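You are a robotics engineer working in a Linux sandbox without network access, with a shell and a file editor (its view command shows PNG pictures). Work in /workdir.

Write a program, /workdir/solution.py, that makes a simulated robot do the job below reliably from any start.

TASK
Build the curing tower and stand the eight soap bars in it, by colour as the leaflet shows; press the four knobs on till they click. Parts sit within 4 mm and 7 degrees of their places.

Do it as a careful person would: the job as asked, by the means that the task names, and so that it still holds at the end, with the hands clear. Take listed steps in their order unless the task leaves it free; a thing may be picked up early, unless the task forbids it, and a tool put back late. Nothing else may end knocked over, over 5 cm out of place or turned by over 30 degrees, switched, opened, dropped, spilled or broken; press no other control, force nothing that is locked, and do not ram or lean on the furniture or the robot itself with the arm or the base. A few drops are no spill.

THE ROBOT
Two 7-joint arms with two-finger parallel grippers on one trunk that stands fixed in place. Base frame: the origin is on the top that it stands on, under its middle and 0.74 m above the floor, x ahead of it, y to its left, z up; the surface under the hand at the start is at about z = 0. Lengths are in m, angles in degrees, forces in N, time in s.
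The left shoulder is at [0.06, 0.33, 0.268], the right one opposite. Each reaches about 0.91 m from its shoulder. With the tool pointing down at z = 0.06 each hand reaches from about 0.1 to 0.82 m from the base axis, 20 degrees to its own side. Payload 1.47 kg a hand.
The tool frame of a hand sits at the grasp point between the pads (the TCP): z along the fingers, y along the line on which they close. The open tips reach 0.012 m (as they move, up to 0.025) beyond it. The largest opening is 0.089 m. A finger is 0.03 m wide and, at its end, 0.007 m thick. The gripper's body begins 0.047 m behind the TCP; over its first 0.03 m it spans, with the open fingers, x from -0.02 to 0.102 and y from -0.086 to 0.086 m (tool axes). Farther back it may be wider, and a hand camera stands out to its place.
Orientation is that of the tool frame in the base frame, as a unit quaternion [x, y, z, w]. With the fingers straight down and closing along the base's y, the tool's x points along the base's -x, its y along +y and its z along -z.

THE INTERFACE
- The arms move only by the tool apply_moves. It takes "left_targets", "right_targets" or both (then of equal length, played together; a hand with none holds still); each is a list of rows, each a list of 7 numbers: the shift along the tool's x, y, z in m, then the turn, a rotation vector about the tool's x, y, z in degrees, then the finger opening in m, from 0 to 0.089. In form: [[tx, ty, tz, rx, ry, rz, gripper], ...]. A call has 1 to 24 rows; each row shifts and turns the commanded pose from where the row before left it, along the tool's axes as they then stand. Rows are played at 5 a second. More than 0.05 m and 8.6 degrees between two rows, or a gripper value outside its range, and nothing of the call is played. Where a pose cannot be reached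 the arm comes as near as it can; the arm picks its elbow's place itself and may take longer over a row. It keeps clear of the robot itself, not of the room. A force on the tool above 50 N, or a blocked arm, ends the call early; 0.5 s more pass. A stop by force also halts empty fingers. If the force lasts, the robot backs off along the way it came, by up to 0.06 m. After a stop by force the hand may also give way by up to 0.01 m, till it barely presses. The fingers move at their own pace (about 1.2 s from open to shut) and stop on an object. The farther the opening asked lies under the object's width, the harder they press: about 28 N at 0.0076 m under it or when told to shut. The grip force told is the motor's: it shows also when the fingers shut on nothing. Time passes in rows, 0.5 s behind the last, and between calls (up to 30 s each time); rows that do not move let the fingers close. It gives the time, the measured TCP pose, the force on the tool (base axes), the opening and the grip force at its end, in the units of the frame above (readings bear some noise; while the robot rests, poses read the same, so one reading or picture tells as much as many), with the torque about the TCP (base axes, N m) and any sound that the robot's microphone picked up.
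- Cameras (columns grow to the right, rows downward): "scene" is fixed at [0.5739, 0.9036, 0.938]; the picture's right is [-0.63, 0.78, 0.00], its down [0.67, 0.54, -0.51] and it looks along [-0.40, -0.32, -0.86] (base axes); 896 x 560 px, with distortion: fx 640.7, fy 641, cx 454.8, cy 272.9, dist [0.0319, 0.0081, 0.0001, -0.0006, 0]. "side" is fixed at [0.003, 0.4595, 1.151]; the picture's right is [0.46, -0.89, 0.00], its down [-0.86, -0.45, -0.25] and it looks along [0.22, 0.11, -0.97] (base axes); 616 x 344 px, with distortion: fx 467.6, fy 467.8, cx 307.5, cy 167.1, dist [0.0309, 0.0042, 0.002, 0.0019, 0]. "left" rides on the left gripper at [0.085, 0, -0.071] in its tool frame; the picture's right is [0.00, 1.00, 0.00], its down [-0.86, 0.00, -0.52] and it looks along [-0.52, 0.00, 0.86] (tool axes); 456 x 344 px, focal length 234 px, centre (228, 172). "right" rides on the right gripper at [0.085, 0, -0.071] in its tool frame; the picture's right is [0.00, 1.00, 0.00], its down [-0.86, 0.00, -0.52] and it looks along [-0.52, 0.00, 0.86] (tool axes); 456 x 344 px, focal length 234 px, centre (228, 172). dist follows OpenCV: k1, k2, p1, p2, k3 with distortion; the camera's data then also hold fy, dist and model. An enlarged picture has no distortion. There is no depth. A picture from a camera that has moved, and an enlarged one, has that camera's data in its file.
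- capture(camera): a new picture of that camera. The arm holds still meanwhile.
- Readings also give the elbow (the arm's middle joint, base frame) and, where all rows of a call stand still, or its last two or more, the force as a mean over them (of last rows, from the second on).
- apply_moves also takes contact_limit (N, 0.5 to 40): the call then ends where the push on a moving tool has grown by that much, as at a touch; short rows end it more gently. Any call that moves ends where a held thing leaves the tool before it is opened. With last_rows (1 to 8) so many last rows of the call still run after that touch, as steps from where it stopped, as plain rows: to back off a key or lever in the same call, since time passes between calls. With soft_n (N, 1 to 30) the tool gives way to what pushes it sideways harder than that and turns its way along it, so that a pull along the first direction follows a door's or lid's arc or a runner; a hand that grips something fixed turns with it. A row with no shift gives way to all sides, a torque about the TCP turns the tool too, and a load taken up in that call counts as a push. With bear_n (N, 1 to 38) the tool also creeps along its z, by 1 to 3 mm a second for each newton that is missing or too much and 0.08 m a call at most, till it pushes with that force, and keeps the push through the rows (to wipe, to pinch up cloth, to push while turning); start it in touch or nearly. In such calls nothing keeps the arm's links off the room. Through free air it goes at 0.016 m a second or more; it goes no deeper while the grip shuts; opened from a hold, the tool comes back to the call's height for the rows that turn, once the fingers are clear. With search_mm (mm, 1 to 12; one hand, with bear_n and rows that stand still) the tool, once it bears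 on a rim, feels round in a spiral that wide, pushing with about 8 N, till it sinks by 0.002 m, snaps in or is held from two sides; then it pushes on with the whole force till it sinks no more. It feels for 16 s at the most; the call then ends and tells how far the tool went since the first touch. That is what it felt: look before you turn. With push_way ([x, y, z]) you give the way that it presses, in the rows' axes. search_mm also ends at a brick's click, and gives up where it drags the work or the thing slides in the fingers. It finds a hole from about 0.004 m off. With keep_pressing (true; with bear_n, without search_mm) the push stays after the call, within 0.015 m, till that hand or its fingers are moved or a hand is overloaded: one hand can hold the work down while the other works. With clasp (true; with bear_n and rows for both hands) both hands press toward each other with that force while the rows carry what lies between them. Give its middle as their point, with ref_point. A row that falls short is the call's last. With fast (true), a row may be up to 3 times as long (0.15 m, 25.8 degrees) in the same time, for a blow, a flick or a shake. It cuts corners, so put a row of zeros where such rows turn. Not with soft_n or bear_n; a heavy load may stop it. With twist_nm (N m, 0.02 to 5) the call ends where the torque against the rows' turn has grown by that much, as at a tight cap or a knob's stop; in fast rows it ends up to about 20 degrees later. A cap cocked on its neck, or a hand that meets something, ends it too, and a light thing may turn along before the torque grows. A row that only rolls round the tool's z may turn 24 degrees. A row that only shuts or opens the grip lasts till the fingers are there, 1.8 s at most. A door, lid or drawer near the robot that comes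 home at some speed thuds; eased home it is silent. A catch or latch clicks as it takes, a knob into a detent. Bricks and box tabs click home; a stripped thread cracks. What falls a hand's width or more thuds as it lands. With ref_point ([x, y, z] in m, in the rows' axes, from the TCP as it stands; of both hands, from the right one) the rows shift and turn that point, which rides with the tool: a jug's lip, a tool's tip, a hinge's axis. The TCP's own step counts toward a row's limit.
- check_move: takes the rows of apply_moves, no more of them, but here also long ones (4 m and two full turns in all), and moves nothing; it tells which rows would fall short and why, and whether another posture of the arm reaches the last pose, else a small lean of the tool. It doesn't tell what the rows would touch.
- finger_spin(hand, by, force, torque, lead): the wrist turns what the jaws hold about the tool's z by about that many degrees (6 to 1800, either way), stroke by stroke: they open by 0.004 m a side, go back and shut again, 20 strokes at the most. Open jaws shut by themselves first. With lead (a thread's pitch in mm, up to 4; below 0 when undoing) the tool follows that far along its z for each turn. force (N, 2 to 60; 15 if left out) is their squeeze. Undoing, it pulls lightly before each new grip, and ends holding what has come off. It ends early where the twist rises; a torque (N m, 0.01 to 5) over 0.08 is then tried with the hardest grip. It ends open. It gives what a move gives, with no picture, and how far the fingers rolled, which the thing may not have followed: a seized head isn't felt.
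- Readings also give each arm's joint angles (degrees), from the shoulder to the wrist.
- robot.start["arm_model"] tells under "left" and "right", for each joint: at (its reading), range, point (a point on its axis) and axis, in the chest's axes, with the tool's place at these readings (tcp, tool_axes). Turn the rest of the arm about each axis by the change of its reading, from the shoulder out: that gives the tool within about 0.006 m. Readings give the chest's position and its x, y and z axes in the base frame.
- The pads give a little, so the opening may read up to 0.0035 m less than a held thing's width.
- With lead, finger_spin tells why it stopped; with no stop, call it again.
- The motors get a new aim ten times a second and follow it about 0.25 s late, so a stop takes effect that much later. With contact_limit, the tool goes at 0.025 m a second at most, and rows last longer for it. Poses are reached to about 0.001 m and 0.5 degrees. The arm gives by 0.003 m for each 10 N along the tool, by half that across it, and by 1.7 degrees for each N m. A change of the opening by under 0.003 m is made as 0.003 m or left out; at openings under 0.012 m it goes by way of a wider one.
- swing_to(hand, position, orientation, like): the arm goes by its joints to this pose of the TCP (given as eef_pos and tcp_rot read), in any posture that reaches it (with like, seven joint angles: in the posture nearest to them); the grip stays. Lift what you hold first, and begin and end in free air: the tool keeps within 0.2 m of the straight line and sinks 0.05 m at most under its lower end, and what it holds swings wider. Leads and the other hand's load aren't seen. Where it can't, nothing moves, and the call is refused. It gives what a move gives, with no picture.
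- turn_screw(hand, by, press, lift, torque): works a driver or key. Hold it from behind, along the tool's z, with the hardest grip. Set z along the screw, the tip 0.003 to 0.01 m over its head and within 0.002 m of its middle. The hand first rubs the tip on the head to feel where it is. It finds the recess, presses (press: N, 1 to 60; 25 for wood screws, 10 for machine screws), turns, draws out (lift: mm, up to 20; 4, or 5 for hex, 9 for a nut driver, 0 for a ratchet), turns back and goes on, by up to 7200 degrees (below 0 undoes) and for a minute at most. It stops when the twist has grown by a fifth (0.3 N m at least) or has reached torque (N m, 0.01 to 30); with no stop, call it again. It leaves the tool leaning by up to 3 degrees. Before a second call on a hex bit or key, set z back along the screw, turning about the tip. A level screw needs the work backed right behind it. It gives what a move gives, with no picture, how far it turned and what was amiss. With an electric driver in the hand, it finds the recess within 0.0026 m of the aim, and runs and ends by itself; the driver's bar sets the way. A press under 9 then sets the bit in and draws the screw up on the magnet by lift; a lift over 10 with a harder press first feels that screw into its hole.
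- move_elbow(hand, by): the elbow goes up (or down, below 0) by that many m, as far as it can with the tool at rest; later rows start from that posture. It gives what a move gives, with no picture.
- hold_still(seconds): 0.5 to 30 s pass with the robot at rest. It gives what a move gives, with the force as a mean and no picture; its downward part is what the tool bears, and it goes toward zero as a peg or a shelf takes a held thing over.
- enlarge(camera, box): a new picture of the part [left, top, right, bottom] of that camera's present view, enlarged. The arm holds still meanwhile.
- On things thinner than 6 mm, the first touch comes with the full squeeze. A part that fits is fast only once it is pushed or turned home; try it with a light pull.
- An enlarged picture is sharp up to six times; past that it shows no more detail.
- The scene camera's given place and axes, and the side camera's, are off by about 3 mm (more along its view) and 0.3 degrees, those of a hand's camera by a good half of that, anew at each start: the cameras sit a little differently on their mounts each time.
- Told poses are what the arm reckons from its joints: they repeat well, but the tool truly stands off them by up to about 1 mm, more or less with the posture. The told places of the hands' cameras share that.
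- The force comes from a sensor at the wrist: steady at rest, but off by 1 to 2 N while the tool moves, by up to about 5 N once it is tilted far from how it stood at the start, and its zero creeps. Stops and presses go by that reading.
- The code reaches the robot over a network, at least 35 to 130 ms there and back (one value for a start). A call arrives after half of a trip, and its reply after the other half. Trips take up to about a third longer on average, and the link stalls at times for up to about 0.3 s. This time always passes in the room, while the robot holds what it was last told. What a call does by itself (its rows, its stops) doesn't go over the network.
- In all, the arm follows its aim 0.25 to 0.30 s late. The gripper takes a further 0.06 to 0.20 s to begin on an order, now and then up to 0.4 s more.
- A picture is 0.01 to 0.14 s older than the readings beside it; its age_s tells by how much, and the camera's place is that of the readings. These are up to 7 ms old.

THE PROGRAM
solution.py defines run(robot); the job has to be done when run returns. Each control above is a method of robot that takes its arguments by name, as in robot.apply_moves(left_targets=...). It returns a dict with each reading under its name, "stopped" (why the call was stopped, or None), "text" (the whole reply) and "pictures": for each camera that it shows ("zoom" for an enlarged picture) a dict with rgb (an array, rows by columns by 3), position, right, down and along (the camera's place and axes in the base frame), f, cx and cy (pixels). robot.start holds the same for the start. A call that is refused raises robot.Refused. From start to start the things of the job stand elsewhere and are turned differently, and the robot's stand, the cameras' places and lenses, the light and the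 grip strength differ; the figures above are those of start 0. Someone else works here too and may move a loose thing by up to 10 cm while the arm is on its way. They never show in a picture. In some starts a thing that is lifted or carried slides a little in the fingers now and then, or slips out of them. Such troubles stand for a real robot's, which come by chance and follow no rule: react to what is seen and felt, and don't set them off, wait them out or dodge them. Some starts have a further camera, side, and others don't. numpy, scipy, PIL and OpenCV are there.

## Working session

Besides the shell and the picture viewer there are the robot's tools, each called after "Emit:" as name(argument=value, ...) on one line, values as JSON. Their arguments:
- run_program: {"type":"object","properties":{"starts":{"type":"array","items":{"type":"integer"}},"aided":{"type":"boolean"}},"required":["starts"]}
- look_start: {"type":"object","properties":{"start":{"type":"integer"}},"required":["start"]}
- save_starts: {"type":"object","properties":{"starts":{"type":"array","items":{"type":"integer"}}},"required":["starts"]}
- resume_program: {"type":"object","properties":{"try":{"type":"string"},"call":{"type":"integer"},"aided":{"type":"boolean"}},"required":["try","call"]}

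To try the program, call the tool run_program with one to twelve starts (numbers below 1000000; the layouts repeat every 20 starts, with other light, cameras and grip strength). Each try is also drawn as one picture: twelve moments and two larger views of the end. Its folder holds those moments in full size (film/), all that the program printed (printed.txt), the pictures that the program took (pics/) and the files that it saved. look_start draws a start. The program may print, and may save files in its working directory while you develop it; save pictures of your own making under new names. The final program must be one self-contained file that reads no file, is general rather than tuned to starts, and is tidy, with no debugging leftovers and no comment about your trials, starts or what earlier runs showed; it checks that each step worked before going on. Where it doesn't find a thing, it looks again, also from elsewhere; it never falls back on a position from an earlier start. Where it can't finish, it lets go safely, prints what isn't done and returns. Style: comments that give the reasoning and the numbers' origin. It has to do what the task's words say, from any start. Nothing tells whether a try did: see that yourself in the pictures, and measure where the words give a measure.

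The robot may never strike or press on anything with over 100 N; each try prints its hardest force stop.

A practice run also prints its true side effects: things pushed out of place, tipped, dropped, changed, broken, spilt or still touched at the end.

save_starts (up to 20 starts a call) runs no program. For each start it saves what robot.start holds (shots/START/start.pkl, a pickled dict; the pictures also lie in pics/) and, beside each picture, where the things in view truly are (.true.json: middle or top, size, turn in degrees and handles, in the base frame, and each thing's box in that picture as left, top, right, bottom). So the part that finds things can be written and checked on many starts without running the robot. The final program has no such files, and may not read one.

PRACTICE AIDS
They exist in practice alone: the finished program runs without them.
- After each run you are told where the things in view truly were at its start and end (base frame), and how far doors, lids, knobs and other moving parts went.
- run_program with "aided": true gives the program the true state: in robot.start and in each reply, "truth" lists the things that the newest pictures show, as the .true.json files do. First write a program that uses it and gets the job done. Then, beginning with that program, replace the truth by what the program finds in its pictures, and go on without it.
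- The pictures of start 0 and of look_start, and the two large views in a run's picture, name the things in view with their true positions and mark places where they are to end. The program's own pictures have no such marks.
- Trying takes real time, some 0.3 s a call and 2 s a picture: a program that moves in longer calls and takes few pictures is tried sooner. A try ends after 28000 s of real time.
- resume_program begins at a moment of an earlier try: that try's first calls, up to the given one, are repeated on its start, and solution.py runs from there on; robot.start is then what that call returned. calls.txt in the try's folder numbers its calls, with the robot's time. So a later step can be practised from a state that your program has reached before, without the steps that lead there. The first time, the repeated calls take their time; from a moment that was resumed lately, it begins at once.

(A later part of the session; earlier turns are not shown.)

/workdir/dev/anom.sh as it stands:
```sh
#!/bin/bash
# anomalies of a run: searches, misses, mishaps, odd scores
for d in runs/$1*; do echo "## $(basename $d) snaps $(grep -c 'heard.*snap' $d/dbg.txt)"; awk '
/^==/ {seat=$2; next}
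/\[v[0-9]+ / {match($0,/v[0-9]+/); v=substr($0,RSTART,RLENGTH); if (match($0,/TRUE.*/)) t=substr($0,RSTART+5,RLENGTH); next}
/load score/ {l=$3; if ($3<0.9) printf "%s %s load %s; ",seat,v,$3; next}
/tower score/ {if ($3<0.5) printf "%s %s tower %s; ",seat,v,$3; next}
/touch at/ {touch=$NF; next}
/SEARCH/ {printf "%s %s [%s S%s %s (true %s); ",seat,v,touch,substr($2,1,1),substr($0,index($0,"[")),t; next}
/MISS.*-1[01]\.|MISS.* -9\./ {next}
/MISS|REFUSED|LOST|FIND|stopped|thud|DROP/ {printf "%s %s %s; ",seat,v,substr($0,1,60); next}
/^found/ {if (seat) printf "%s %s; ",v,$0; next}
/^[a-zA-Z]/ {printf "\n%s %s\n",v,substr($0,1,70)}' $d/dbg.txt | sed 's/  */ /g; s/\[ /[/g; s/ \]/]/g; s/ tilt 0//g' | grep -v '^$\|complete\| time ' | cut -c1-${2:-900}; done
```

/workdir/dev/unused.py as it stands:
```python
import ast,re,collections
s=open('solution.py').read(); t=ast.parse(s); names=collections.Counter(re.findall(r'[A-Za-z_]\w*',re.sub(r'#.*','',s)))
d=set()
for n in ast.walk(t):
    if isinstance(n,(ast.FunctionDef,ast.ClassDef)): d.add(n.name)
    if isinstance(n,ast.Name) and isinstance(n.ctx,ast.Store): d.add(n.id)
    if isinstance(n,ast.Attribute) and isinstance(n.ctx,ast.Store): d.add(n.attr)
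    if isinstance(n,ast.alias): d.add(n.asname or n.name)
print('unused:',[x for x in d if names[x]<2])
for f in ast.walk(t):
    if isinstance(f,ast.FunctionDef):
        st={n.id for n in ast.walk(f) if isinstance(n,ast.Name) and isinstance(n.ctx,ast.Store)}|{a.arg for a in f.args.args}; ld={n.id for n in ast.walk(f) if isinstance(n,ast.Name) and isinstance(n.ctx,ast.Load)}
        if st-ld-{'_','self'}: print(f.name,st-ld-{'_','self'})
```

```bash
cd /workdir; ls; cat build.sh
```

```text
build.sh
dev
pics
runs
shots
solution.py
src
start0
#!/bin/bash
# ./build.sh -> dev/sol.py ; ./build.sh final -> solution.py without #DEBUG lines ; ./build.sh dev/dbg.py [..] -> debug solution.py
cd /workdir; python3 - "$@" <<'P'
import glob,sys
txt='\n\n\n'.join(open(f).read().strip('\n') for f in sorted(glob.glob('src/*.py')))+'\n'
open('dev/sol.py','w').write(txt)
if sys.argv[1:]==['final']:
    open('solution.py','w').write(''.join(l for l in txt.splitlines(True) if '#DEBUG' not in l))
elif len(sys.argv)>1:
    open('solution.py','w').write(txt+''.join('\n\n'+open(f).read() for f in sys.argv[1:]))
P
```

```bash
cd /workdir; dev/anom.sh 037 500 | head -80
```

```text
## 037_start114 snaps 4
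post v25 [20.4] SF [-3.3 -2.4 -1.6] (true ); post v29 [20.8] SF [-4.4 -0.6 -0.7] (true ); post v37 [20.1] SF [2.4 3.5 -0.7] (true ); 
## 037_start120 snaps 4
purple v7 stopped swing_to stopped (left hand): the held thing lef; 
v7 purple bar: the part slipped out of the fingers
post v46 [17.8] ST [-1.7 -0.5 -1.8] (true ); post v54 [20.1] SF [-4.2 -2.2 -1.3] (true ); knob v63 stopped apply_moves stopped in row 4 (left hand): the he; 
v63 knob: the part slipped out of the fingers
knob v70 load 0.83; knob v71 load 0.81; pink v89 stopped apply_moves stopped in row 3 (left hand): the he; 
v89 pink bar: the part slipped out of the fingers
v99 yellow bar: the part slipped out of the fingers
## 037_start121 snaps 4
green v13 [6.6] ST [-1.5 1.4 1.4] (true ); post v30 [20.3] SF [-3.4 2.4 -1.5] (true ); post v38 [] SF [-1.1 2.3 -0.7] (true ); knob v55 [11.3] ST [2.2 -0.1 3.4] (true ); 
## 037_start122 snaps 4
knob v47 load 0.82; knob v48 load 0.86; 
## 037_start123 snaps 4
green v17 [6.7] ST [-2.3 1.1 2.2] (true ); purple v21 [1.9] ST [1.4 -0.9 1.8] (true ); post v29 [20.9] ST [-2.2 2.7 0.9] (true ); post v37 [21.1] SF [-3.1 2.7 -0.3] (true ); knob v47 load 0.74; knob v48 load 0.85; knob v51 [11.2] SF [-1.1 -3. 3.2] (true ); pink v65 [1.9] SF [1.6 -2.9 2.] (true ); 
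## 037_start124 snaps 4
post v25 [21.1] SF [1.7 0.2 0.5] (true ); post v29 [18.1] SF [-4.1 1.2 -2.6] (true ); post v33 [19.8] SF [-0.8 1.8 -0.5] (true ); post v37 [20.6] SF [-4.4 -0.4 -0.1] (true ); 
## 037_start125 snaps 4
post v29 [21.4] SF [-2. 1.6 -0.1] (true ); knob v54 [] SF [-0.4 -5.4 -0.3] (true ); 
## 037_start126 snaps 4
purple v23 FIND TOWER score 0.91 shift [1.3 0.3 0.] turn 0.14; 
v23 purple bar: the tower had to be looked at from on high
purple v25 [5.7] SF [1.4 -2.3 0.1] (true ); post v38 [20.9] SF [-0.5 2.3 -0.9] (true ); post v46 [20.5] SF [2.2 2.1 -0.5] (true ); knob v62 load 0.74; knob v63 load 0.71; 
## 037_start127 snaps 4
post v29 [20.6] SF [-3.4 1.7 0.4] (true ); 
v43 knob: the fingers shut to 0 mm
knob v53 load 0.84; 
## 037_start128 snaps 4
green v17 [6.5] SF [2. -0.5 0.5] (true ); post v25 [] ST [-0.8 0.3 1.] (true ); post v29 [20.6] ST [-1. -0.5 0.7] (true ); post v33 [18.6] SF [-1.1 2. -2.] (true ); post v37 [19.9] SF [4.4 1.8 -0.1] (true ); 
## 037_start129 snaps 4
post v26 [16.2] SF [3.2 -3.6 -4.1] (true ); post v30 [20.9] ST [-0.6 -0.7 1.] (true ); post v34 [17.2] SF [-3.4 -1.3 -3.1] (true ); post v38 [] SF [-1.8 0.3 0.4] (true ); 
```

```bash
cd /workdir; ./build.sh final; cp solution.py dev/final_v2.py; wc -l solution.py; awk 'length>100' solution.py | wc -l; grep -c DEBUG solution.py; python3 dev/unused.py; python3 -c "import solution"; sed -n 1,330p solution.py
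```

```text
2075 solution.py
0
0
unused: ['run']
"""Builds the soap curing tower: base, four bars, four posts, shelf, four knobs, four bars.

The hand cameras survey the table, and each part is found by fitting its shape's outline to the
pictures. For every seat, a planner picks the arm, the grip and the postures that keep clear of
all that is known. The part is looked at again before it is gripped, in the hand, and once it is
seated; it goes in by feel, and a knob counts as home only when its click is heard. Whatever goes
wrong raises a Mishap, after which the robot looks for what has gone astray and tries anew.
"""
import itertools
from collections import Counter
from contextlib import contextmanager, suppress
from dataclasses import dataclass
from functools import lru_cache

import cv2
import numpy as np
from numpy.linalg import inv, norm
from scipy.spatial import ConvexHull, KDTree
from scipy.spatial.transform import Rotation

MM = 0.001
X, Y, Z = np.eye(3)


# ---------------------------------------------------------------- poses and solids
# A pose is a 4 x 4 matrix. Lengths are in m and angles in degrees, unless mm are named.

def shift(x=0.0, y=0.0, z=0.0):
    pose = np.eye(4)
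    pose[:3, 3] = x, y, z
    return pose


def turn(axis, degrees=1.0):
    pose = np.eye(4)
    pose[:3, :3] = Rotation.from_rotvec(np.asarray(axis) * degrees, degrees=True).as_matrix()
    return pose


def about(point, motion):
    """The motion, with the point as its pivot."""
    return shift(*point) @ motion @ shift(*-point)


def carry(pose, points):
    """Points given in the frame of the pose (or of a stack of poses), in its parent's."""
    points = np.asarray(points)
    if points.ndim == 1:
        return pose[..., :3, :3] @ points + pose[..., :3, 3]
    return points @ np.swapaxes(pose[..., :3, :3], -1, -2) + pose[..., None, :3, 3]


def turn_of(pose):
    """The rotation vector of a pose."""
    return Rotation.from_matrix(pose[:3, :3]).as_rotvec(degrees=True)


def angle(a, b):
    """The angle between unit vectors."""
    return np.degrees(np.arccos(np.clip(a @ b, -1, 1)))


def unit(vectors):
    return vectors / (norm(vectors, axis=-1, keepdims=True) + 1e-12)


def ramp(value, zero, one):
    return np.clip((value - zero) / (one - zero), 0, 1)


def lattice(*axes):
    return np.stack(np.meshgrid(*axes, indexing="ij"), -1).reshape(-1, len(axes))


def span(reach, step):
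    """Values from -reach to reach, with 0 among them."""
    return np.arange(-int(reach / step), int(reach / step) + 1) * step


class Solid:
    """The convex hull of points given in mm: its corners, bounding planes and edges."""

    def __init__(self, points):
        points = np.asarray(points, float) * MM
        hull = ConvexHull(points)
        normals = hull.equations[:, :3]
        self.corners = points[hull.vertices]
        self.planes = np.unique(hull.equations.round(6), axis=0)
        # For each edge: its two ends and the normals of its two faces.
        self.edges = np.array([
            (*points[np.delete(hull.simplices[i], k)], normals[i], normals[j])
            for i, neighbours in enumerate(hull.neighbors) for k, j in enumerate(neighbours)
            if i < j and normals[i] @ normals[j] < 0.99999])

    def skin(self, spacing):
        """Points spread over the surface."""
        spread = [np.linspace(a, b, 2 + int(norm(b - a) / spacing))
                  for a, b in self.edges[:, :2]]
        grid = lattice(*[np.linspace(a, b, 2 + int((b - a) / spacing))
                         for a, b in zip(self.corners.min(0), self.corners.max(0))])
        height = (grid @ self.planes[:, :3].T + self.planes[:, 3]).max(1)
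        points = np.vstack([self.corners, *spread, grid[(height < 1e-5) & (height > -spacing / 2)]])
        return points[np.unique((points / spacing * 1.5).round(), axis=0, return_index=True)[1]]


def box(xs, ys, zs):
    return Solid(lattice(xs, ys, zs))


def lathe(profile, centre=(0, 0), sides=20):
    """A solid of revolution about z, from pairs of radius and height."""
    turns = np.arange(sides) * 2 * np.pi / sides
    return Solid([(centre[0] + r * np.cos(a), centre[1] + r * np.sin(a), z)
                  for r, z in profile for a in turns])


class Crowd:
    """Solids, each with its pose, for tests of distance and of the line of sight."""

    def __init__(self, members):
        self.planes = [(solid.planes @ inv(pose)).astype(np.float32) for solid, pose in members]
        corners = [carry(pose, solid.corners) for solid, pose in members]
        self.lows = np.reshape([points.min(0) for points in corners], (-1, 3))
        self.highs = np.reshape([points.max(0) for points in corners], (-1, 3))

    def distance(self, points, far=0.1):
        """From each point to the nearest solid; near corners it errs on the small side."""
        flat = points.reshape(-1, 3).T.astype(np.float32, order="C")
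        nearest = np.full(flat.shape[1], far, np.float32)
        lows, highs = np.float32(self.lows - far), np.float32(self.highs + far)
        for i in np.flatnonzero(((flat.max(1) > lows) & (flat.min(1) < highs)).all(1)):
            near = ((flat > lows[i, :, None]) & (flat < highs[i, :, None])).all(0)
            heights = self.planes[i][:, :3] @ flat[:, near] + self.planes[i][:, 3:]
            nearest[near] = np.minimum(nearest[near], heights.max(0))
        return nearest.reshape(points.shape[:-1])

    def hides(self, eye, points, margin=0.0):
        """Whether a solid, grown by the margin, is in the way from the eye to each point."""
        hidden = np.zeros(len(points), bool)
        rays = unit(points - eye)
        offsets = (self.lows + self.highs) / 2 - eye
        radii = norm(self.highs - self.lows, axis=1) / 2 + margin
        passing = (offsets ** 2).sum(1)[:, None] - (offsets @ rays.T) ** 2 < radii[:, None] ** 2
        for i in np.flatnonzero(passing.any(1)):
            planes = self.planes[i]
            start = planes[:, :3] @ eye[:, None] + planes[:, 3:] - margin
            end = planes[:, :3] @ points[passing[i]].T + planes[:, 3:] - margin
            outside = start[:, 0] > 0
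            if outside.any():
                crossing = start / np.where(start == end, 1e-9, start - end)
                enters = np.where(end[outside] < 0, crossing[outside], 2).max(0)
                leaves = np.where(end[~outside] > 0, crossing[~outside], 1).min(0, initial=1)
                hidden[passing[i]] |= enters < leaves
        return hidden


# ---------------------------------------------------------------- the kit
# Sizes are in mm, measured in close pictures. A part's origin is the middle of its foot.

class Shape:
    """What one kind of thing looks like, how it can lie, and where fingers can hold it.

    solids: its body. marks: dark patches on it. spins: how many turns about its z leave it
    the same. falls: turns that lay it down in other ways. holds: for each way to hold it,
    a frame whose y is the closing line, the width along that line, and the x and z extents
    of the face that the pads touch.
    """

    def __init__(self, solids, marks=(), spins=2, falls=(), holds=()):
        self.solids, self.marks, self.holds = list(solids), list(marks), holds
        self.round = spins > 2
        self.spins = np.array([turn(Z, 360 * k / spins) for k in range(spins)])
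        self.corners = np.vstack([solid.corners for solid in self.solids])
        self.centre = (self.corners.min(0) + self.corners.max(0)) / 2
        self.radius = norm(self.corners - self.centre, axis=1).max()
        # Turned end for end about the middle of its main solid, it looks much the same.
        self.flip = about(self.solids[0].corners[:, 2].max() / 2 * Z, turn(X, 180))
        self.body = Crowd([(solid, np.eye(4)) for solid in self.solids])
        self.edges = np.vstack([solid.edges for solid in self.solids + self.marks])
        self.is_mark = np.arange(len(self.edges)) >= sum(len(s.edges) for s in self.solids)
        self.skin = np.vstack([solid.skin(self.radius / 6) for solid in self.solids])
        self.rests = [np.eye(4)] + [self.grounded(fall) for fall in falls]

    def grounded(self, pose):
        """The pose, shifted till it rests on the table with its centre over the origin."""
        return shift(*-carry(pose, self.centre)[:2], -carry(pose, self.corners)[:, 2].min()) @ pose

    def settled(self, pose):
        """How it comes to rest when it is let go in this pose on the table."""
        ups = [pose[:3, :3] @ (rest @ spin)[2, :3] for rest in self.rests for spin in self.spins]
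        up = max(ups, key=lambda up: up[2])
        righted = turn(unit(np.cross(up, Z)), angle(up, Z)) @ pose
        return shift(*carry(pose, self.centre)[:2]) @ self.grounded(righted)

    def outline(self, eye, count):
        """Points along the outline as seen from the eye, the outward direction at each, and
        whether it belongs to a mark."""
        a, b, face, other_face = self.edges.transpose(1, 0, 2)
        sight = unit(a + b - 2 * eye)
        across = np.cross(b - a, sight)
        on_outline = (face * sight).sum(1) * (other_face * sight).sum(1) < 0
        length = norm(across, axis=1) * on_outline
        ends = np.cumsum(length)
        places = (np.arange(count) + 0.5) / count * ends[-1]
        edge = np.searchsorted(ends, places)
        points = b[edge] + (a - b)[edge] * ((ends[edge] - places) / length[edge])[:, None]
        outward = unit(across * (across * (face + other_face)).sum(1, keepdims=True) * 1e9)[edge]
        # Where one solid stands against another there is no outline, and a mark on the far
        # side does not show.
        mark = self.is_mark[edge]
        ray_ends = np.where(mark[:, None], points + 3 * MM * unit(eye - points),
                            eye + 2 * (points + 0.4 * MM * outward - eye))
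        keep = ~self.body.hides(eye, ray_ends)
        return points[keep], outward[keep], mark[keep]


def wave_of_soap(middle):
    """One of the three waves of a bar's top, with the bar under it."""
    along = np.linspace(-0.5, 0.5, 9)
    side = [(middle + 56 / 3 * t, z) for t in along for z in (0, 46 + 2 * np.cos(2 * np.pi * t))]
    return Solid([(x, y, z) for x in (-11, 11) for y, z in side])


POST_PLACES = [(u, v) for u in (-108, 108) for v in (-31, 31)]
BASE = Shape([box((-126, 126), (-48, 48), (4, 24)),
              box((-126, -90), (-48, 48), (4, 34)), box((90, 126), (-48, 48), (4, 34))],
             marks=[lathe([(10.5, 33.2), (10.5, 33.3)], place) for place in POST_PLACES])
HANDLE = box((-5, 5), (-24, 24), (16, 38))
SHELF = Shape([box((-126, 126), (-48, 48), (0, 16))],
              marks=[HANDLE] + [lathe([(5.5, 15.4), (5.5, 15.5)], place) for place in POST_PLACES],
              holds=[(turn(Z, 90), 10, (-24, 24), (16, 38))])
SOAP = Shape([wave_of_soap(middle) for middle in (-56 / 3, 0, 56 / 3)],
             falls=[turn(Y, 90), turn(X, 90), turn(X, 180)],
             holds=[(turn(Z, 90), 22, (-28, 28), (0, 46)), (shift(), 56, (-11, 11), (0, 44)),
                    (shift(z=0.024) @ turn(X, 90), 48, (-11, 11), (-28, 28))])
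POST = Shape([lathe([(10, 0), (10, 92)]), lathe([(5, 92), (5, 118.5), (3.8, 120)])],
             spins=24, falls=[turn(Y, 90)], holds=[(shift(), 20, (-3, 3), (0, 92))])
KNOB = Shape([lathe([(11.5, 0), (11.5, 15), (9.8, 19.8), (6, 23)])],
             marks=[lathe([(5.2, 0), (5.2, 0.1)])], spins=24, falls=[turn(Y, 90), turn(X, 180)],
             holds=[(shift(), 22.3, (-3, 3), (0, 16))])
# The room that the tower takes up once its knobs are on.
TOWER = Shape([box((-126, 126), (-48, 48), (0, 143))])

# The posts come standing in a rack, 6 mm above the table. The leaflet leans back by 30 degrees.
RACK = Shape([box((-108, 108), (-26, 26), (0, 23))])
IN_RACK = shift(z=0.006)
LEAFLET = Shape([Solid([(x + thick, y, z) for x, z in ((0, 0), (150, 262))
                        for y in (-210, 210) for thick in (0, 3)])], spins=1)


# ---------------------------------------------------------------- the hand
OPEN = 0.089
# The camera in the tool frame, as the interface gives it: right, down, along, position.
CAMERA_MOUNT = np.array([[0, -0.8557, -0.5175, 0.085], [1, 0, 0, 0],
                         [0, -0.5175, 0.8557, -0.071], [0, 0, 0, 1]])
PALM = [Solid([(x * side, y, z) for x, z in ((21, -47), (36, -75), (36, -150))
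               for side in (-1, 1) for y in (-50, 50)]),
        box((-56, -32), (-18, 18), (-123, -86)),
        Solid(np.vstack([lattice((75, 108), (-16, 16), (-104, -66)),
                         lattice((35,), (-10, 10), (-135, -119))]))]


def fingertip(opening):
    """How far the tips lie beyond the TCP: the fingers swing on links of 55 mm."""
    return np.sqrt(0.055 ** 2 - (opening / 2 - 0.0082) ** 2) - 0.030


@lru_cache(None)
def fingers(opening_mm):
    """For each finger: its plate, the rib on its back, and its links."""
    half, tip = opening_mm / 2, fingertip(opening_mm * MM) / MM
    links = [(15, half + 2, tip - 40), (15, half + 18, tip - 44), (15, 15, -47), (15, 32, -47),
             (7, 57 + 0.68 * half, tip - 66), (7, 57 + 0.68 * half, -75)]
    return [solid for side in (-1, 1) for solid in (
        box((-15, 15), side * np.array([half, half + 7.5]), (tip - 40, tip)),
        box((-9, 9), side * np.array([half, half + 14]), (tip - 45, tip - 8)),
        Solid([(x * face, y * side, z) for face in (-1, 1) for x, y, z in links]))]


def finger_end(side, inner, outer, half_width, tip):
    return Solid([(x * face, y * side, z) for face in (-1, 1) for y in (inner, outer) for x, z in (
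        (half_width, -25), (half_width, tip - 1.2), (half_width - 1.2, tip))])


# The ends of the open fingers, plate and pad, more exactly: the camera is gauged by them.
OPEN_FINGERS = Shape([finger_end(side, *sizes) for side in (-1, 1)
                      for sizes in ((46.9, 51.9, 15, 11.5), (44.4, 46.9, 14, 10.5))])


# ---------------------------------------------------------------- seeing
# A thing is found by laying its shape's outline over the pictures: first a coarse search on
# maps of its colour, then a least-squares fit to the edges.

# Colours are logs of ratios to the grey table, so that shade and colour cast drop out.
# For each, as measured in the hand cameras' pictures: hue, tolerance of hue, and the
# saturations where it begins and is complete.
COLOURS = {"wood": (4, 12, 0.15, 0.25), "brown": (-13, 24, 0.08, 0.17),
           "yellow": (22, 10, 0.2, 0.55), "green": (90, 32, 0.09, 0.2),
           "purple": (-114, 27, 0.14, 0.25), "pink": (-57, 26, 0.16, 0.26)}

# Shares of its outline that pictures must show: for a part at the picture's side to count as
# still there, for a seated part to count as still there, for a part to be taken up as a find
# or to be gripped, and for a find where look-alikes (cake, plates) may be in view.
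TRACE, SHOWN, FAINT, CLEAR = 0.25, 0.35, 0.44, 0.6

# A knob's outline is this snug at least; the rim of a plate that passes for one is not.
SNUG = 0.1

# How far a first guess may be off, along x, y and z (mm) and about them: for a thing that
# rests on a level top, and for one that may lie any way.
RESTING = (10, 10, 0.5, 0.2, 0.2, 10)
ANYHOW = (8, 8, 8, 15, 15, 15)
UPRIGHT = np.eye(3)


def sample(image, pixels):
    rows = pixels.reshape(-1, pixels.shape[-2], 2).astype(np.float32)
    values = cv2.remap(image, rows, None, cv2.INTER_LINEAR, borderMode=cv2.BORDER_CONSTANT)
    return values.reshape(pixels.shape[:-1] + image.shape[2:])


class View:
    """A hand camera's picture, with the camera's pose and the pixels that count."""

    def __init__(self, picture, pose, grey):
        self.pose, self.eye, self.focal = pose, pose[:3, 3], picture["f"]
        self.middle = np.array([picture["cx"], picture["cy"]]) - 0.5
        self.rgb = cv2.GaussianBlur(picture["rgb"].astype(np.float32), (0, 0), 0.7)
        red, green, blue = np.log(self.rgb / np.float32(grey) + 0.04).transpose(2, 0, 1)
        warm, cool = red - blue, (2 * green - red - blue) / np.float32(np.sqrt(3))
```

```bash
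cd /workdir; sed -n 1330,1720p solution.py
```

```text
                break
        raise self.failure(f"the arm did not get there: {stopped}")

    def lower(self, tool):
        """A move down among things, where nothing should be met."""
        if self.play(tool, contact_limit=8):
            self.knocks += 1
            self.rise(0.02)
            raise self.failure("the hand met something on its way down")
        if norm((self.tool - tool)[:3, 3]) > 0.004:
            raise self.failure("the arm did not get down")

    def rise(self, height):
        """Where the robot will not go straight up, as the hand is too near a column or the
        arm is at the end of its reach, the tool goes a little to the side as well."""
        goal = shift(z=height) @ self.aim
        column = min(SHOULDERS.values(), key=lambda shoulder: norm(shoulder - goal[:3, 3]))
        stopped = self.play(goal)
        for way in (goal[:3, 3] - column, SHOULDERS[self.side] - goal[:3, 3]):
            if self.fell_short and not stopped:
                step = 0.012 * unit(way * (1, 1, 0))
                goal = shift(*step) @ goal
                self.play(shift(*step + 0.004 * Z) @ self.aim, contact_limit=8)
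                stopped = self.play(goal)
        if stopped:
            raise self.failure("the arm was stopped as it rose")
        if norm((self.tool - goal)[:3, 3]) > 0.002:
            self.aim = self.tool
            self.move(goal)

    def feel(self, tool):
        """Goes slowly, until a light touch. Gives the height left to go. The force reading
        wavers by 2 N on the move, hence 5 N."""
        self.play(tool, contact_limit=5)
        return self.tool[2, 3] - tool[2, 3]

    def press(self, force, rows, **options):
        down = (-self.aim[2, :3]).tolist()
        return self.play(self.aim, still=rows, bear_n=force, push_way=down, **options) or ""

    def open(self, opening):
        self.opening = opening
        self.play(self.aim, still=1)

    def swing(self, joints):
        """Goes by the joints, in pieces so short that swing_to has no choice of way."""
        line = np.linspace(self.joints, joints, 20)
        length = norm(np.diff(forward(self.side, line)[0][:, :3, 3], axis=0), axis=1).sum()
        count = int(max(length / 0.3, abs(joints - self.joints).max() / 120)) + 1
        stops, refusals = list(np.linspace(self.joints, joints, count + 1)[1:]), 0
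        while stops:
            tool = forward(self.side, stops[0])[0]
            try:
                reply = self.robot.swing_to(
                    hand=self.side, position=tool[:3, 3].tolist(), like=stops[0].tolist(),
                    orientation=Rotation.from_matrix(tool[:3, :3]).as_quat().tolist())
            except self.robot.Refused as refusal:
                # It often finds a way for half of the piece where it finds none for the whole.
                stops.insert(0, (self.joints + stops[0]) / 2)
                refusals += 1
                if refusals > 3:
                    raise self.failure(f"a swing was refused: {refusal}") from None
                continue
            del stops[0]
            self.aim = tool
            self.read(reply)
            if reply["stopped"]:
                raise self.failure(f"a swing was stopped: {reply['stopped']}")

    def travel(self, goal):
        """Rises, and swings to somewhere over the pose of the goal posture."""
        self.goal = goal
        route = (Room(self, self.other.joints).route(goal)
                 or Room(self, self.other.joints, care=0.4).route(goal))
        if not route:
            raise self.failure("there is no free way")
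        height = forward(self.side, route[0])[0][2, 3] - self.tool[2, 3]
        if height > RUNG / 2:
            self.rise(height)
        for joints in route[1:]:
            self.swing(joints)

    def park(self):
        if abs(self.joints - PARKED[self.side]).max() > 20:
            self.travel(PARKED[self.side])

    def look_from(self, tools):
        """A view from the easiest of these poses, or None if none can be reached."""
        room = Room(self, self.other.joints)
        for _ in range(3):
            index, joints = next((choice for choice in room.postures_for(tools, self.width)
                                  if room.is_free(choice[1][None])), (None, None))
            if index is None:
                break
            with suppress(Mishap):
                self.travel(joints)
                if self.tool[2, 3] > tools[index][2, 3] + RUNG / 2:
                    self.move(tools[index])
                return self.look()
        return None

    def look(self):
        # The readings must be those of the arm at rest. The camera's axes are told more
        # finely than the tool's.
        self.read(self.robot.hold_still(seconds=0.5))
        picture = self.robot.capture(camera=self.side)["pictures"][self.side]
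        axes = np.transpose([picture[axis] for axis in ("right", "down", "along")])
        self.tool[:3, :3] = Rotation.from_matrix(axes @ CAMERA_MOUNT[:3, :3].T).as_matrix()
        if self.grey is None:
            self.gauge_camera(picture)
        view = View(picture, self.tool @ self.mount, self.grey)
        # The pads and the arm's own links are left in where they are behind a held part.
        view.blank(fingers(round(self.width / MM) + 12 * bool(self.load)), self.tool)
        for arm in [self.other] if self.load else [self, self.other]:
            view.blank_balls(forward(arm.side, arm.joints)[1], BALL_RADII)
        return view

    def gauge_camera(self, picture):
        """From a picture of the table and the open fingers: the table's colour in this
        camera, and how far the camera sits off its given place."""
        view = View(picture, self.tool @ CAMERA_MOUNT, (1, 1, 1))
        view.blank(fingers(89), self.tool)
        pixels = view.project(PLAN[::3, ::3][abs(PLAN[::3, ::3] - (0.2, 0.2, 0)).max(2) < 0.3])
        colours = sample(view.rgb, pixels)[sample(view.valid, pixels) > 0.99]
        self.grey = np.median(colours, 0)
        for tolerance in (0.2, 0.1, 0.1):
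            ratios = np.log(colours / self.grey + 0.01)
            self.grey = np.median(colours[(np.ptp(ratios, axis=1) < tolerance)
                                          & (abs(ratios.mean(1)) < 0.5)], 0)
        matcher = Matcher(Thing(OPEN_FINGERS, "black"), [View(picture, CAMERA_MOUNT, self.grey)])
        seen_at = np.eye(4)
        for reach in (0.005, 0.001):
            seen_at = matcher.fit(seen_at, UPRIGHT, (5, 5, 5, 0.01, 0.01, 0.01), reach)
        self.mount = shift(*-seen_at[:3, 3]) @ CAMERA_MOUNT


# ---------------------------------------------------------------- the job
@dataclass(eq=False)
class Seat:
    """A part's place in the base's frame, and how deep the part goes in."""
    name: str
    shape: Shape
    colour: str
    place: np.ndarray
    depth: float
    catch: float = 0.0  # how far the part stands above its place until it is pressed
    part: Thing = None
    done: bool = False

    @property
    def kind(self):
        return self.shape, self.colour

    def is_met_by(self, pose):
        """Whether a part in this pose, in the base's frame, sits within 3 mm and 5 degrees."""
        off, centre = inv(self.place) @ pose, self.shape.centre
        turned = max(angle(off[:3, 2], Z), 0 if self.shape.round else angle(abs(off[:3, 0]), X))
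        gap = carry(off, centre) - centre
        return norm(gap - np.clip(gap[2], 0, self.catch) * Z) < 0.003 and turned < 5


def seats_in_order():
    """The steps and the colours as the leaflet shows them; both rows of colours read the same
    from either end. The places were measured in pictures, and the heights by touch."""
    def bars(colours, height):
        return [Seat(f"{colour} bar", SOAP, colour, shift(u * MM, 0, height), 0.007)
                for colour, u in zip(colours, (-66, -24, 24, 66))]

    def corners(name, shape, colour, height, *depths):
        return [Seat(name, shape, colour, shift(u * MM, v * MM, height), *depths)
                for u, v in POST_PLACES]

    return [*bars(("purple", "green", "green", "purple"), 0.017),
            *corners("post", POST, "brown", 0.012, 0.022),
            Seat("shelf", SHELF, "wood", shift(z=0.104), 0.028),
            *corners("knob", KNOB, "white", 0.120, 0.012, 0.003),
            *bars(("yellow", "pink", "pink", "yellow"), 0.113)]


# The first views: for each, the point in the middle and the way that runs down the picture.
SURVEY = {"right": [(0.12, 0.12, -150), (0.14, -0.08, -160)],
          "left": [(0.28, 0.42, -160), (0.28, 0.18, 155), (0.2, 0.64, -120), (0.03, 0.56, -75)]}
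# Points all over the table, so near that each place is in the pictures of several of them.
SEARCH = lattice((0.0, 0.19, 0.38), np.arange(-0.15, 0.85, 0.16), [0.0])
# For each seat. To stand a fallen part up again takes two or three of them.
TRIES = 12
# The shut fingertips on a knob's top: flat, or else tilted, with their lower corner on it.
PRESSES = [Grip(shift(z=0.023) @ turn(Y, 180 + tilt)
                @ shift(0.013 * np.sign(tilt), 0, -fingertip(0)), 0)
           for tilt in (0, 10, -10, 20, -20, 30, -30)]


def look_lift(part, grip):
    """How far the hand rises from a grip until the tips are well over the part."""
    tips = carry(part.pose @ grip.tool, hand_skin(round(grip.width / MM))[1])[:, 2].min()
    return max(carry(part.pose, part.shape.corners)[:, 2].max() + 0.025, 0.07) - tips


class Job:
    def __init__(self, robot):
        self.table = Table()
        self.arms = left, right = [Arm(robot, side, self.table) for side in ("left", "right")]
        left.other, right.other = right, left
        self.seats, self.first_views, self.working = seats_in_order(), [], left
        self.bearing = self.mishaps = self.vain_hunts = 0
        self.taken_from, self.tower_is_sure = None, False
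        # A fit or a plan that has nothing to go by ends in a numerical error.
        self.troubles = Mishap, robot.Refused, ValueError, ArithmeticError, cv2.error

    # ------------------------------------------------------------ knowing where things are
    def known(self, shape, colour):
        return [part for part in self.table.parts if part.kind == (shape, colour)]

    @property
    def base(self):
        return self.known(BASE, "wood")[0]

    def loose(self, parts):
        fixed = [seat.part for seat in self.seats] + [arm.load for arm in self.arms]
        return [part for part in parts if part.shape is not BASE and part not in fixed]

    def missing(self):
        """How many parts of each kind are unaccounted for. The shelf is looked for before the
        base, as it is told from the base by its handle."""
        kinds = [(SHELF, "wood"), (BASE, "wood")]
        kinds += [seat.kind for seat in self.seats if seat.shape is not SHELF]
        return Counter(kinds) - Counter(part.kind for part in self.table.parts)

    def survey(self):
        for arm in self.arms:
            # Up over all that may stand on the table, then back from the wall.
            arm.rise(max(0.36 - arm.tool[2, 3], 0))
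            arm.move(shift(min(0.47 - arm.tool[0, 3], 0)) @ arm.aim)
        views = []
        for arm in reversed(self.arms):
            for x, y, bearing in SURVEY[arm.side]:
                views.append(arm.look_from(camera_poses((x, y, 0), 0.43, bearing + span(10, 10)))
                             or arm.look_from(camera_poses((x, y, 0), 0.43, span(170, 20))))
            if arm.side == "right":
                arm.park()
        self.first_views = [view for view in views if view]
        if not self.table.find_leaflet(self.first_views):
            views = [self.working.look_from(camera_poses((0.42, y, 0), 0.45, span(170, 20)))
                     for y in (0.2, 0.6)]
            self.table.find_leaflet(self.first_views + [view for view in views if view])
        self.table.find_edge(self.first_views)
        for kind, count in self.missing().items():
            self.table.find_standing(Thing(*kind), self.first_views, count)
        self.table.find_rack()
        self.table.find_clutter(self.first_views)
        self.hunt(lambda: not self.missing(), len(SEARCH))

    def look_at(self, target, distance):
        """A view from another side than the last one, in a list that is empty if there is none."""
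        self.bearing += 125
        for arm, farther, spread in itertools.product(self.arms, (0, 0.1), (40, 170)):
            arm.other.park()
            if arm.opening < OPEN:
                arm.open(OPEN)
            bearings = self.bearing + span(spread, 20)
            view = arm.look_from(camera_poses(target, distance + farther, bearings, (12, 28)))
            if view:
                return [view]
        return []

    def find_fallen(self, kind, views, least_score, least_views, hint=None):
        """Parts of this kind, however they lie, that the views show well and often enough."""
        thing = Thing(*kind)
        seats = [base.pose @ seat.place for base in self.known(BASE, "wood") for seat in self.seats
                 if seat.shape is thing.shape and not seat.part]
        matcher = Matcher(thing, views, self.table.others())
        return (part for part in self.table.find_fallen(thing, views, seats, least_score, hint)
                if matcher.times_in_view(part.pose) > least_views)

    def confirm(self, find):
        """Takes up a find if it is found anew in close views from three sides, in which a
        plate's rim or a slice of cake no longer passes for a part."""
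        distance = 0.16 + 2 * find.shape.radius
        with self.table.supposing(find):
            views = [view for _ in range(3) for view in self.look_at(find.centre, distance)]
        for part in self.find_fallen(find.kind, views, (FAINT + CLEAR) / 2, 1, find):
            if norm(part.centre - find.centre) < 0.04:
                self.table.regain(part)
                self.table.find_rack()
                self.table.find_clutter(self.first_views + views, unseen=True)
                return
        self.table.mistaken.append(find.centre)

    def hunt(self, is_done, looks_farther):
        """Looks three times where things were lost, or else round the left arm's column, which
        hides most. Then it looks ever farther from there, until it has what it needs."""
        places = np.clip([part.centre for part in self.table.lost[::-1]] or [SHOULDERS["left"]],
                         SEARCH.min(0), SEARCH.max(0))
        farther = sorted(SEARCH, key=lambda point: norm(point - places[0]))[:looks_farther]
        views = []
        for count, target in enumerate([*np.repeat(places, 3, axis=0), *farther]):
            if is_done():
                break
            for view in self.look_at(target, 0.33):
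                views = views[-2:] + [view]
                self.review(view, target, 0.2)
                self.table.find_clutter([view], unseen=True)
            # After the third look at a place even a faint trace is followed up.
            demands = (FAINT, 0.5) if count % 3 == 2 and count < 3 * len(places) else (CLEAR, 1.3)
            for kind, number in self.missing().items() if len(views) > 1 else ():
                for find in itertools.islice(self.find_fallen(kind, views, *demands), number + 1):
                    if self.missing()[kind]:
                        self.confirm(find)
        return is_done()

    def review(self, view, middle, radius):
        """Brings the loose parts near a point up to date, and forgets those that are gone.
        Gives those."""
        gone, spread = [], (1.5, 1.5, 0.2, 0.1, 0.1, 3)
        for part in self.loose(self.table.parts):
            matcher = Matcher(part, [view], self.table.others(part))
            distance = norm((part.centre - middle)[:2])
            if distance > radius or matcher.times_in_view(part.pose) < 0.5:
                continue
            searches = [(0.008, 8), (0.025, 30)] if distance < MM else [(0.008, 8)]
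            pose, score = matcher.follow(part.pose, UPRIGHT, spread, searches)
            if part.shape is POST and abs(pose[2, 2]) < 0.5:
                # A lying post's pin may have been hidden so far.
                flipped, its_score = matcher.follow(pose @ POST.flip, UPRIGHT, spread, [])
                if its_score > score + 0.05:
                    pose, score = flipped, its_score
            if score < (FAINT if distance < MM else TRACE):
                self.table.lose(part)
                gone.append(part)
            elif distance < MM or score > matcher.scores(part.pose)[0] + 0.3:
                part.pose = pose
        return gone

    def sight_load(self, arm, view):
        """Measures how the part sits in the hand. It may have slid down between the pads, and
        turned about them if it was knocked; the less of that explains the picture, the better.
        Its colour is weak in the hand's shade, so edges of any kind count as well. Tells
        whether it was made out."""
        part, closing = arm.load, arm.tool[:3, 1]
        part.pose = arm.tool @ inv(arm.grip.tool)
        down, pads = unit(closing * closing[2] - Z), carry(arm.tool, 0.012 * Z)
        axes = np.array([down, np.cross(closing, down), closing])
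        by_colour = Matcher(part, [view], self.table.others(part))
        by_edges = Matcher(Thing(part.shape, "any", part.pose), [view], self.table.others(part))
        found = []
        for swing in (0, 8, -8, 16, -16, 24, -24):
            if found and not arm.knocks and max(score for score, _ in found) > 0.8:
                break
            # Less than 2 mm up or down is not to be told from this camera's place.
            for slide in np.arange(-0.004 * bool(arm.knocks), 0.017, 0.004).round(3):
                guess = shift(*slide * down) @ about(pads, turn(closing, swing)) @ part.pose
                spread = 1.5 if slide or swing else 0.1, 0.7, 0.2, 0.1, 0.1, 1 + abs(swing) / 4
                pose = by_edges.fit(guess, axes, spread, 0.002)
                doubt = 0.03 * bool(slide) + 10 * abs(slide) + 0.03 * abs(swing) ** 0.7
                found.append((by_edges.scores(pose)[0] + by_colour.scores(pose)[0] - doubt, pose))
        score, pose = max(found, key=lambda entry: entry[0])
        part.pose, arm.grip = pose, Grip(inv(pose) @ arm.tool, arm.grip.width)
        # Before a column, a knob's colour can tell nothing, and only the edges count.
        telling = by_colour.times_in_view(pose) / max(by_edges.times_in_view(pose), 0.1)
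        return score > CLEAR * (1 + telling) / 2

    def tower_matcher(self, views):
        seated = [seat.part for seat in self.seats if seat.part]
        return Matcher(self.base, views, self.table.others(self.base), seated)

    def put_tower(self, pose):
        motion = pose @ inv(self.base.pose)
        for part in [self.base] + [seat.part for seat in self.seats if seat.part]:
            part.pose = motion @ part.pose

    def sight_tower(self, view):
        """Measures the place of the base, with all that is seated on it. A close view shows
        too little of it to move it far; that is left to views from on high."""
        matcher, spread = self.tower_matcher([view]), (2, 2, 0.5, 0.05, 0.05, 0.7)
        pose, score = matcher.follow(self.base.pose, UPRIGHT, spread, [(0.008, 3)])
        if not self.tower_is_sure and score < 0.75:
            if score < FAINT or matcher.locate([pose], UPRIGHT, RESTING, 0.1, 30)[1] > score + 0.15:
                self.find_tower()
                raise Mishap("the tower had to be looked at from on high")
        if score > SHOWN:
            self.put_tower(pose)

    def find_tower(self):
        """Looks for the base as far off as someone may have moved it."""
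        middle, before = self.base.centre, self.base.pose
        views = [self.working.look_from(camera_poses(middle, 0.42, bearings, (12, 28), above=20))
                 for bearings in (90 + span(80, 20), -90 + span(80, 20))]
        views = [view for view in views if view]
        matcher = self.tower_matcher(views)
        pose, score = matcher.follow(before, UPRIGHT, RESTING, [])
        for offset in lattice(span(0.08, 0.08), span(0.08, 0.08)):
```

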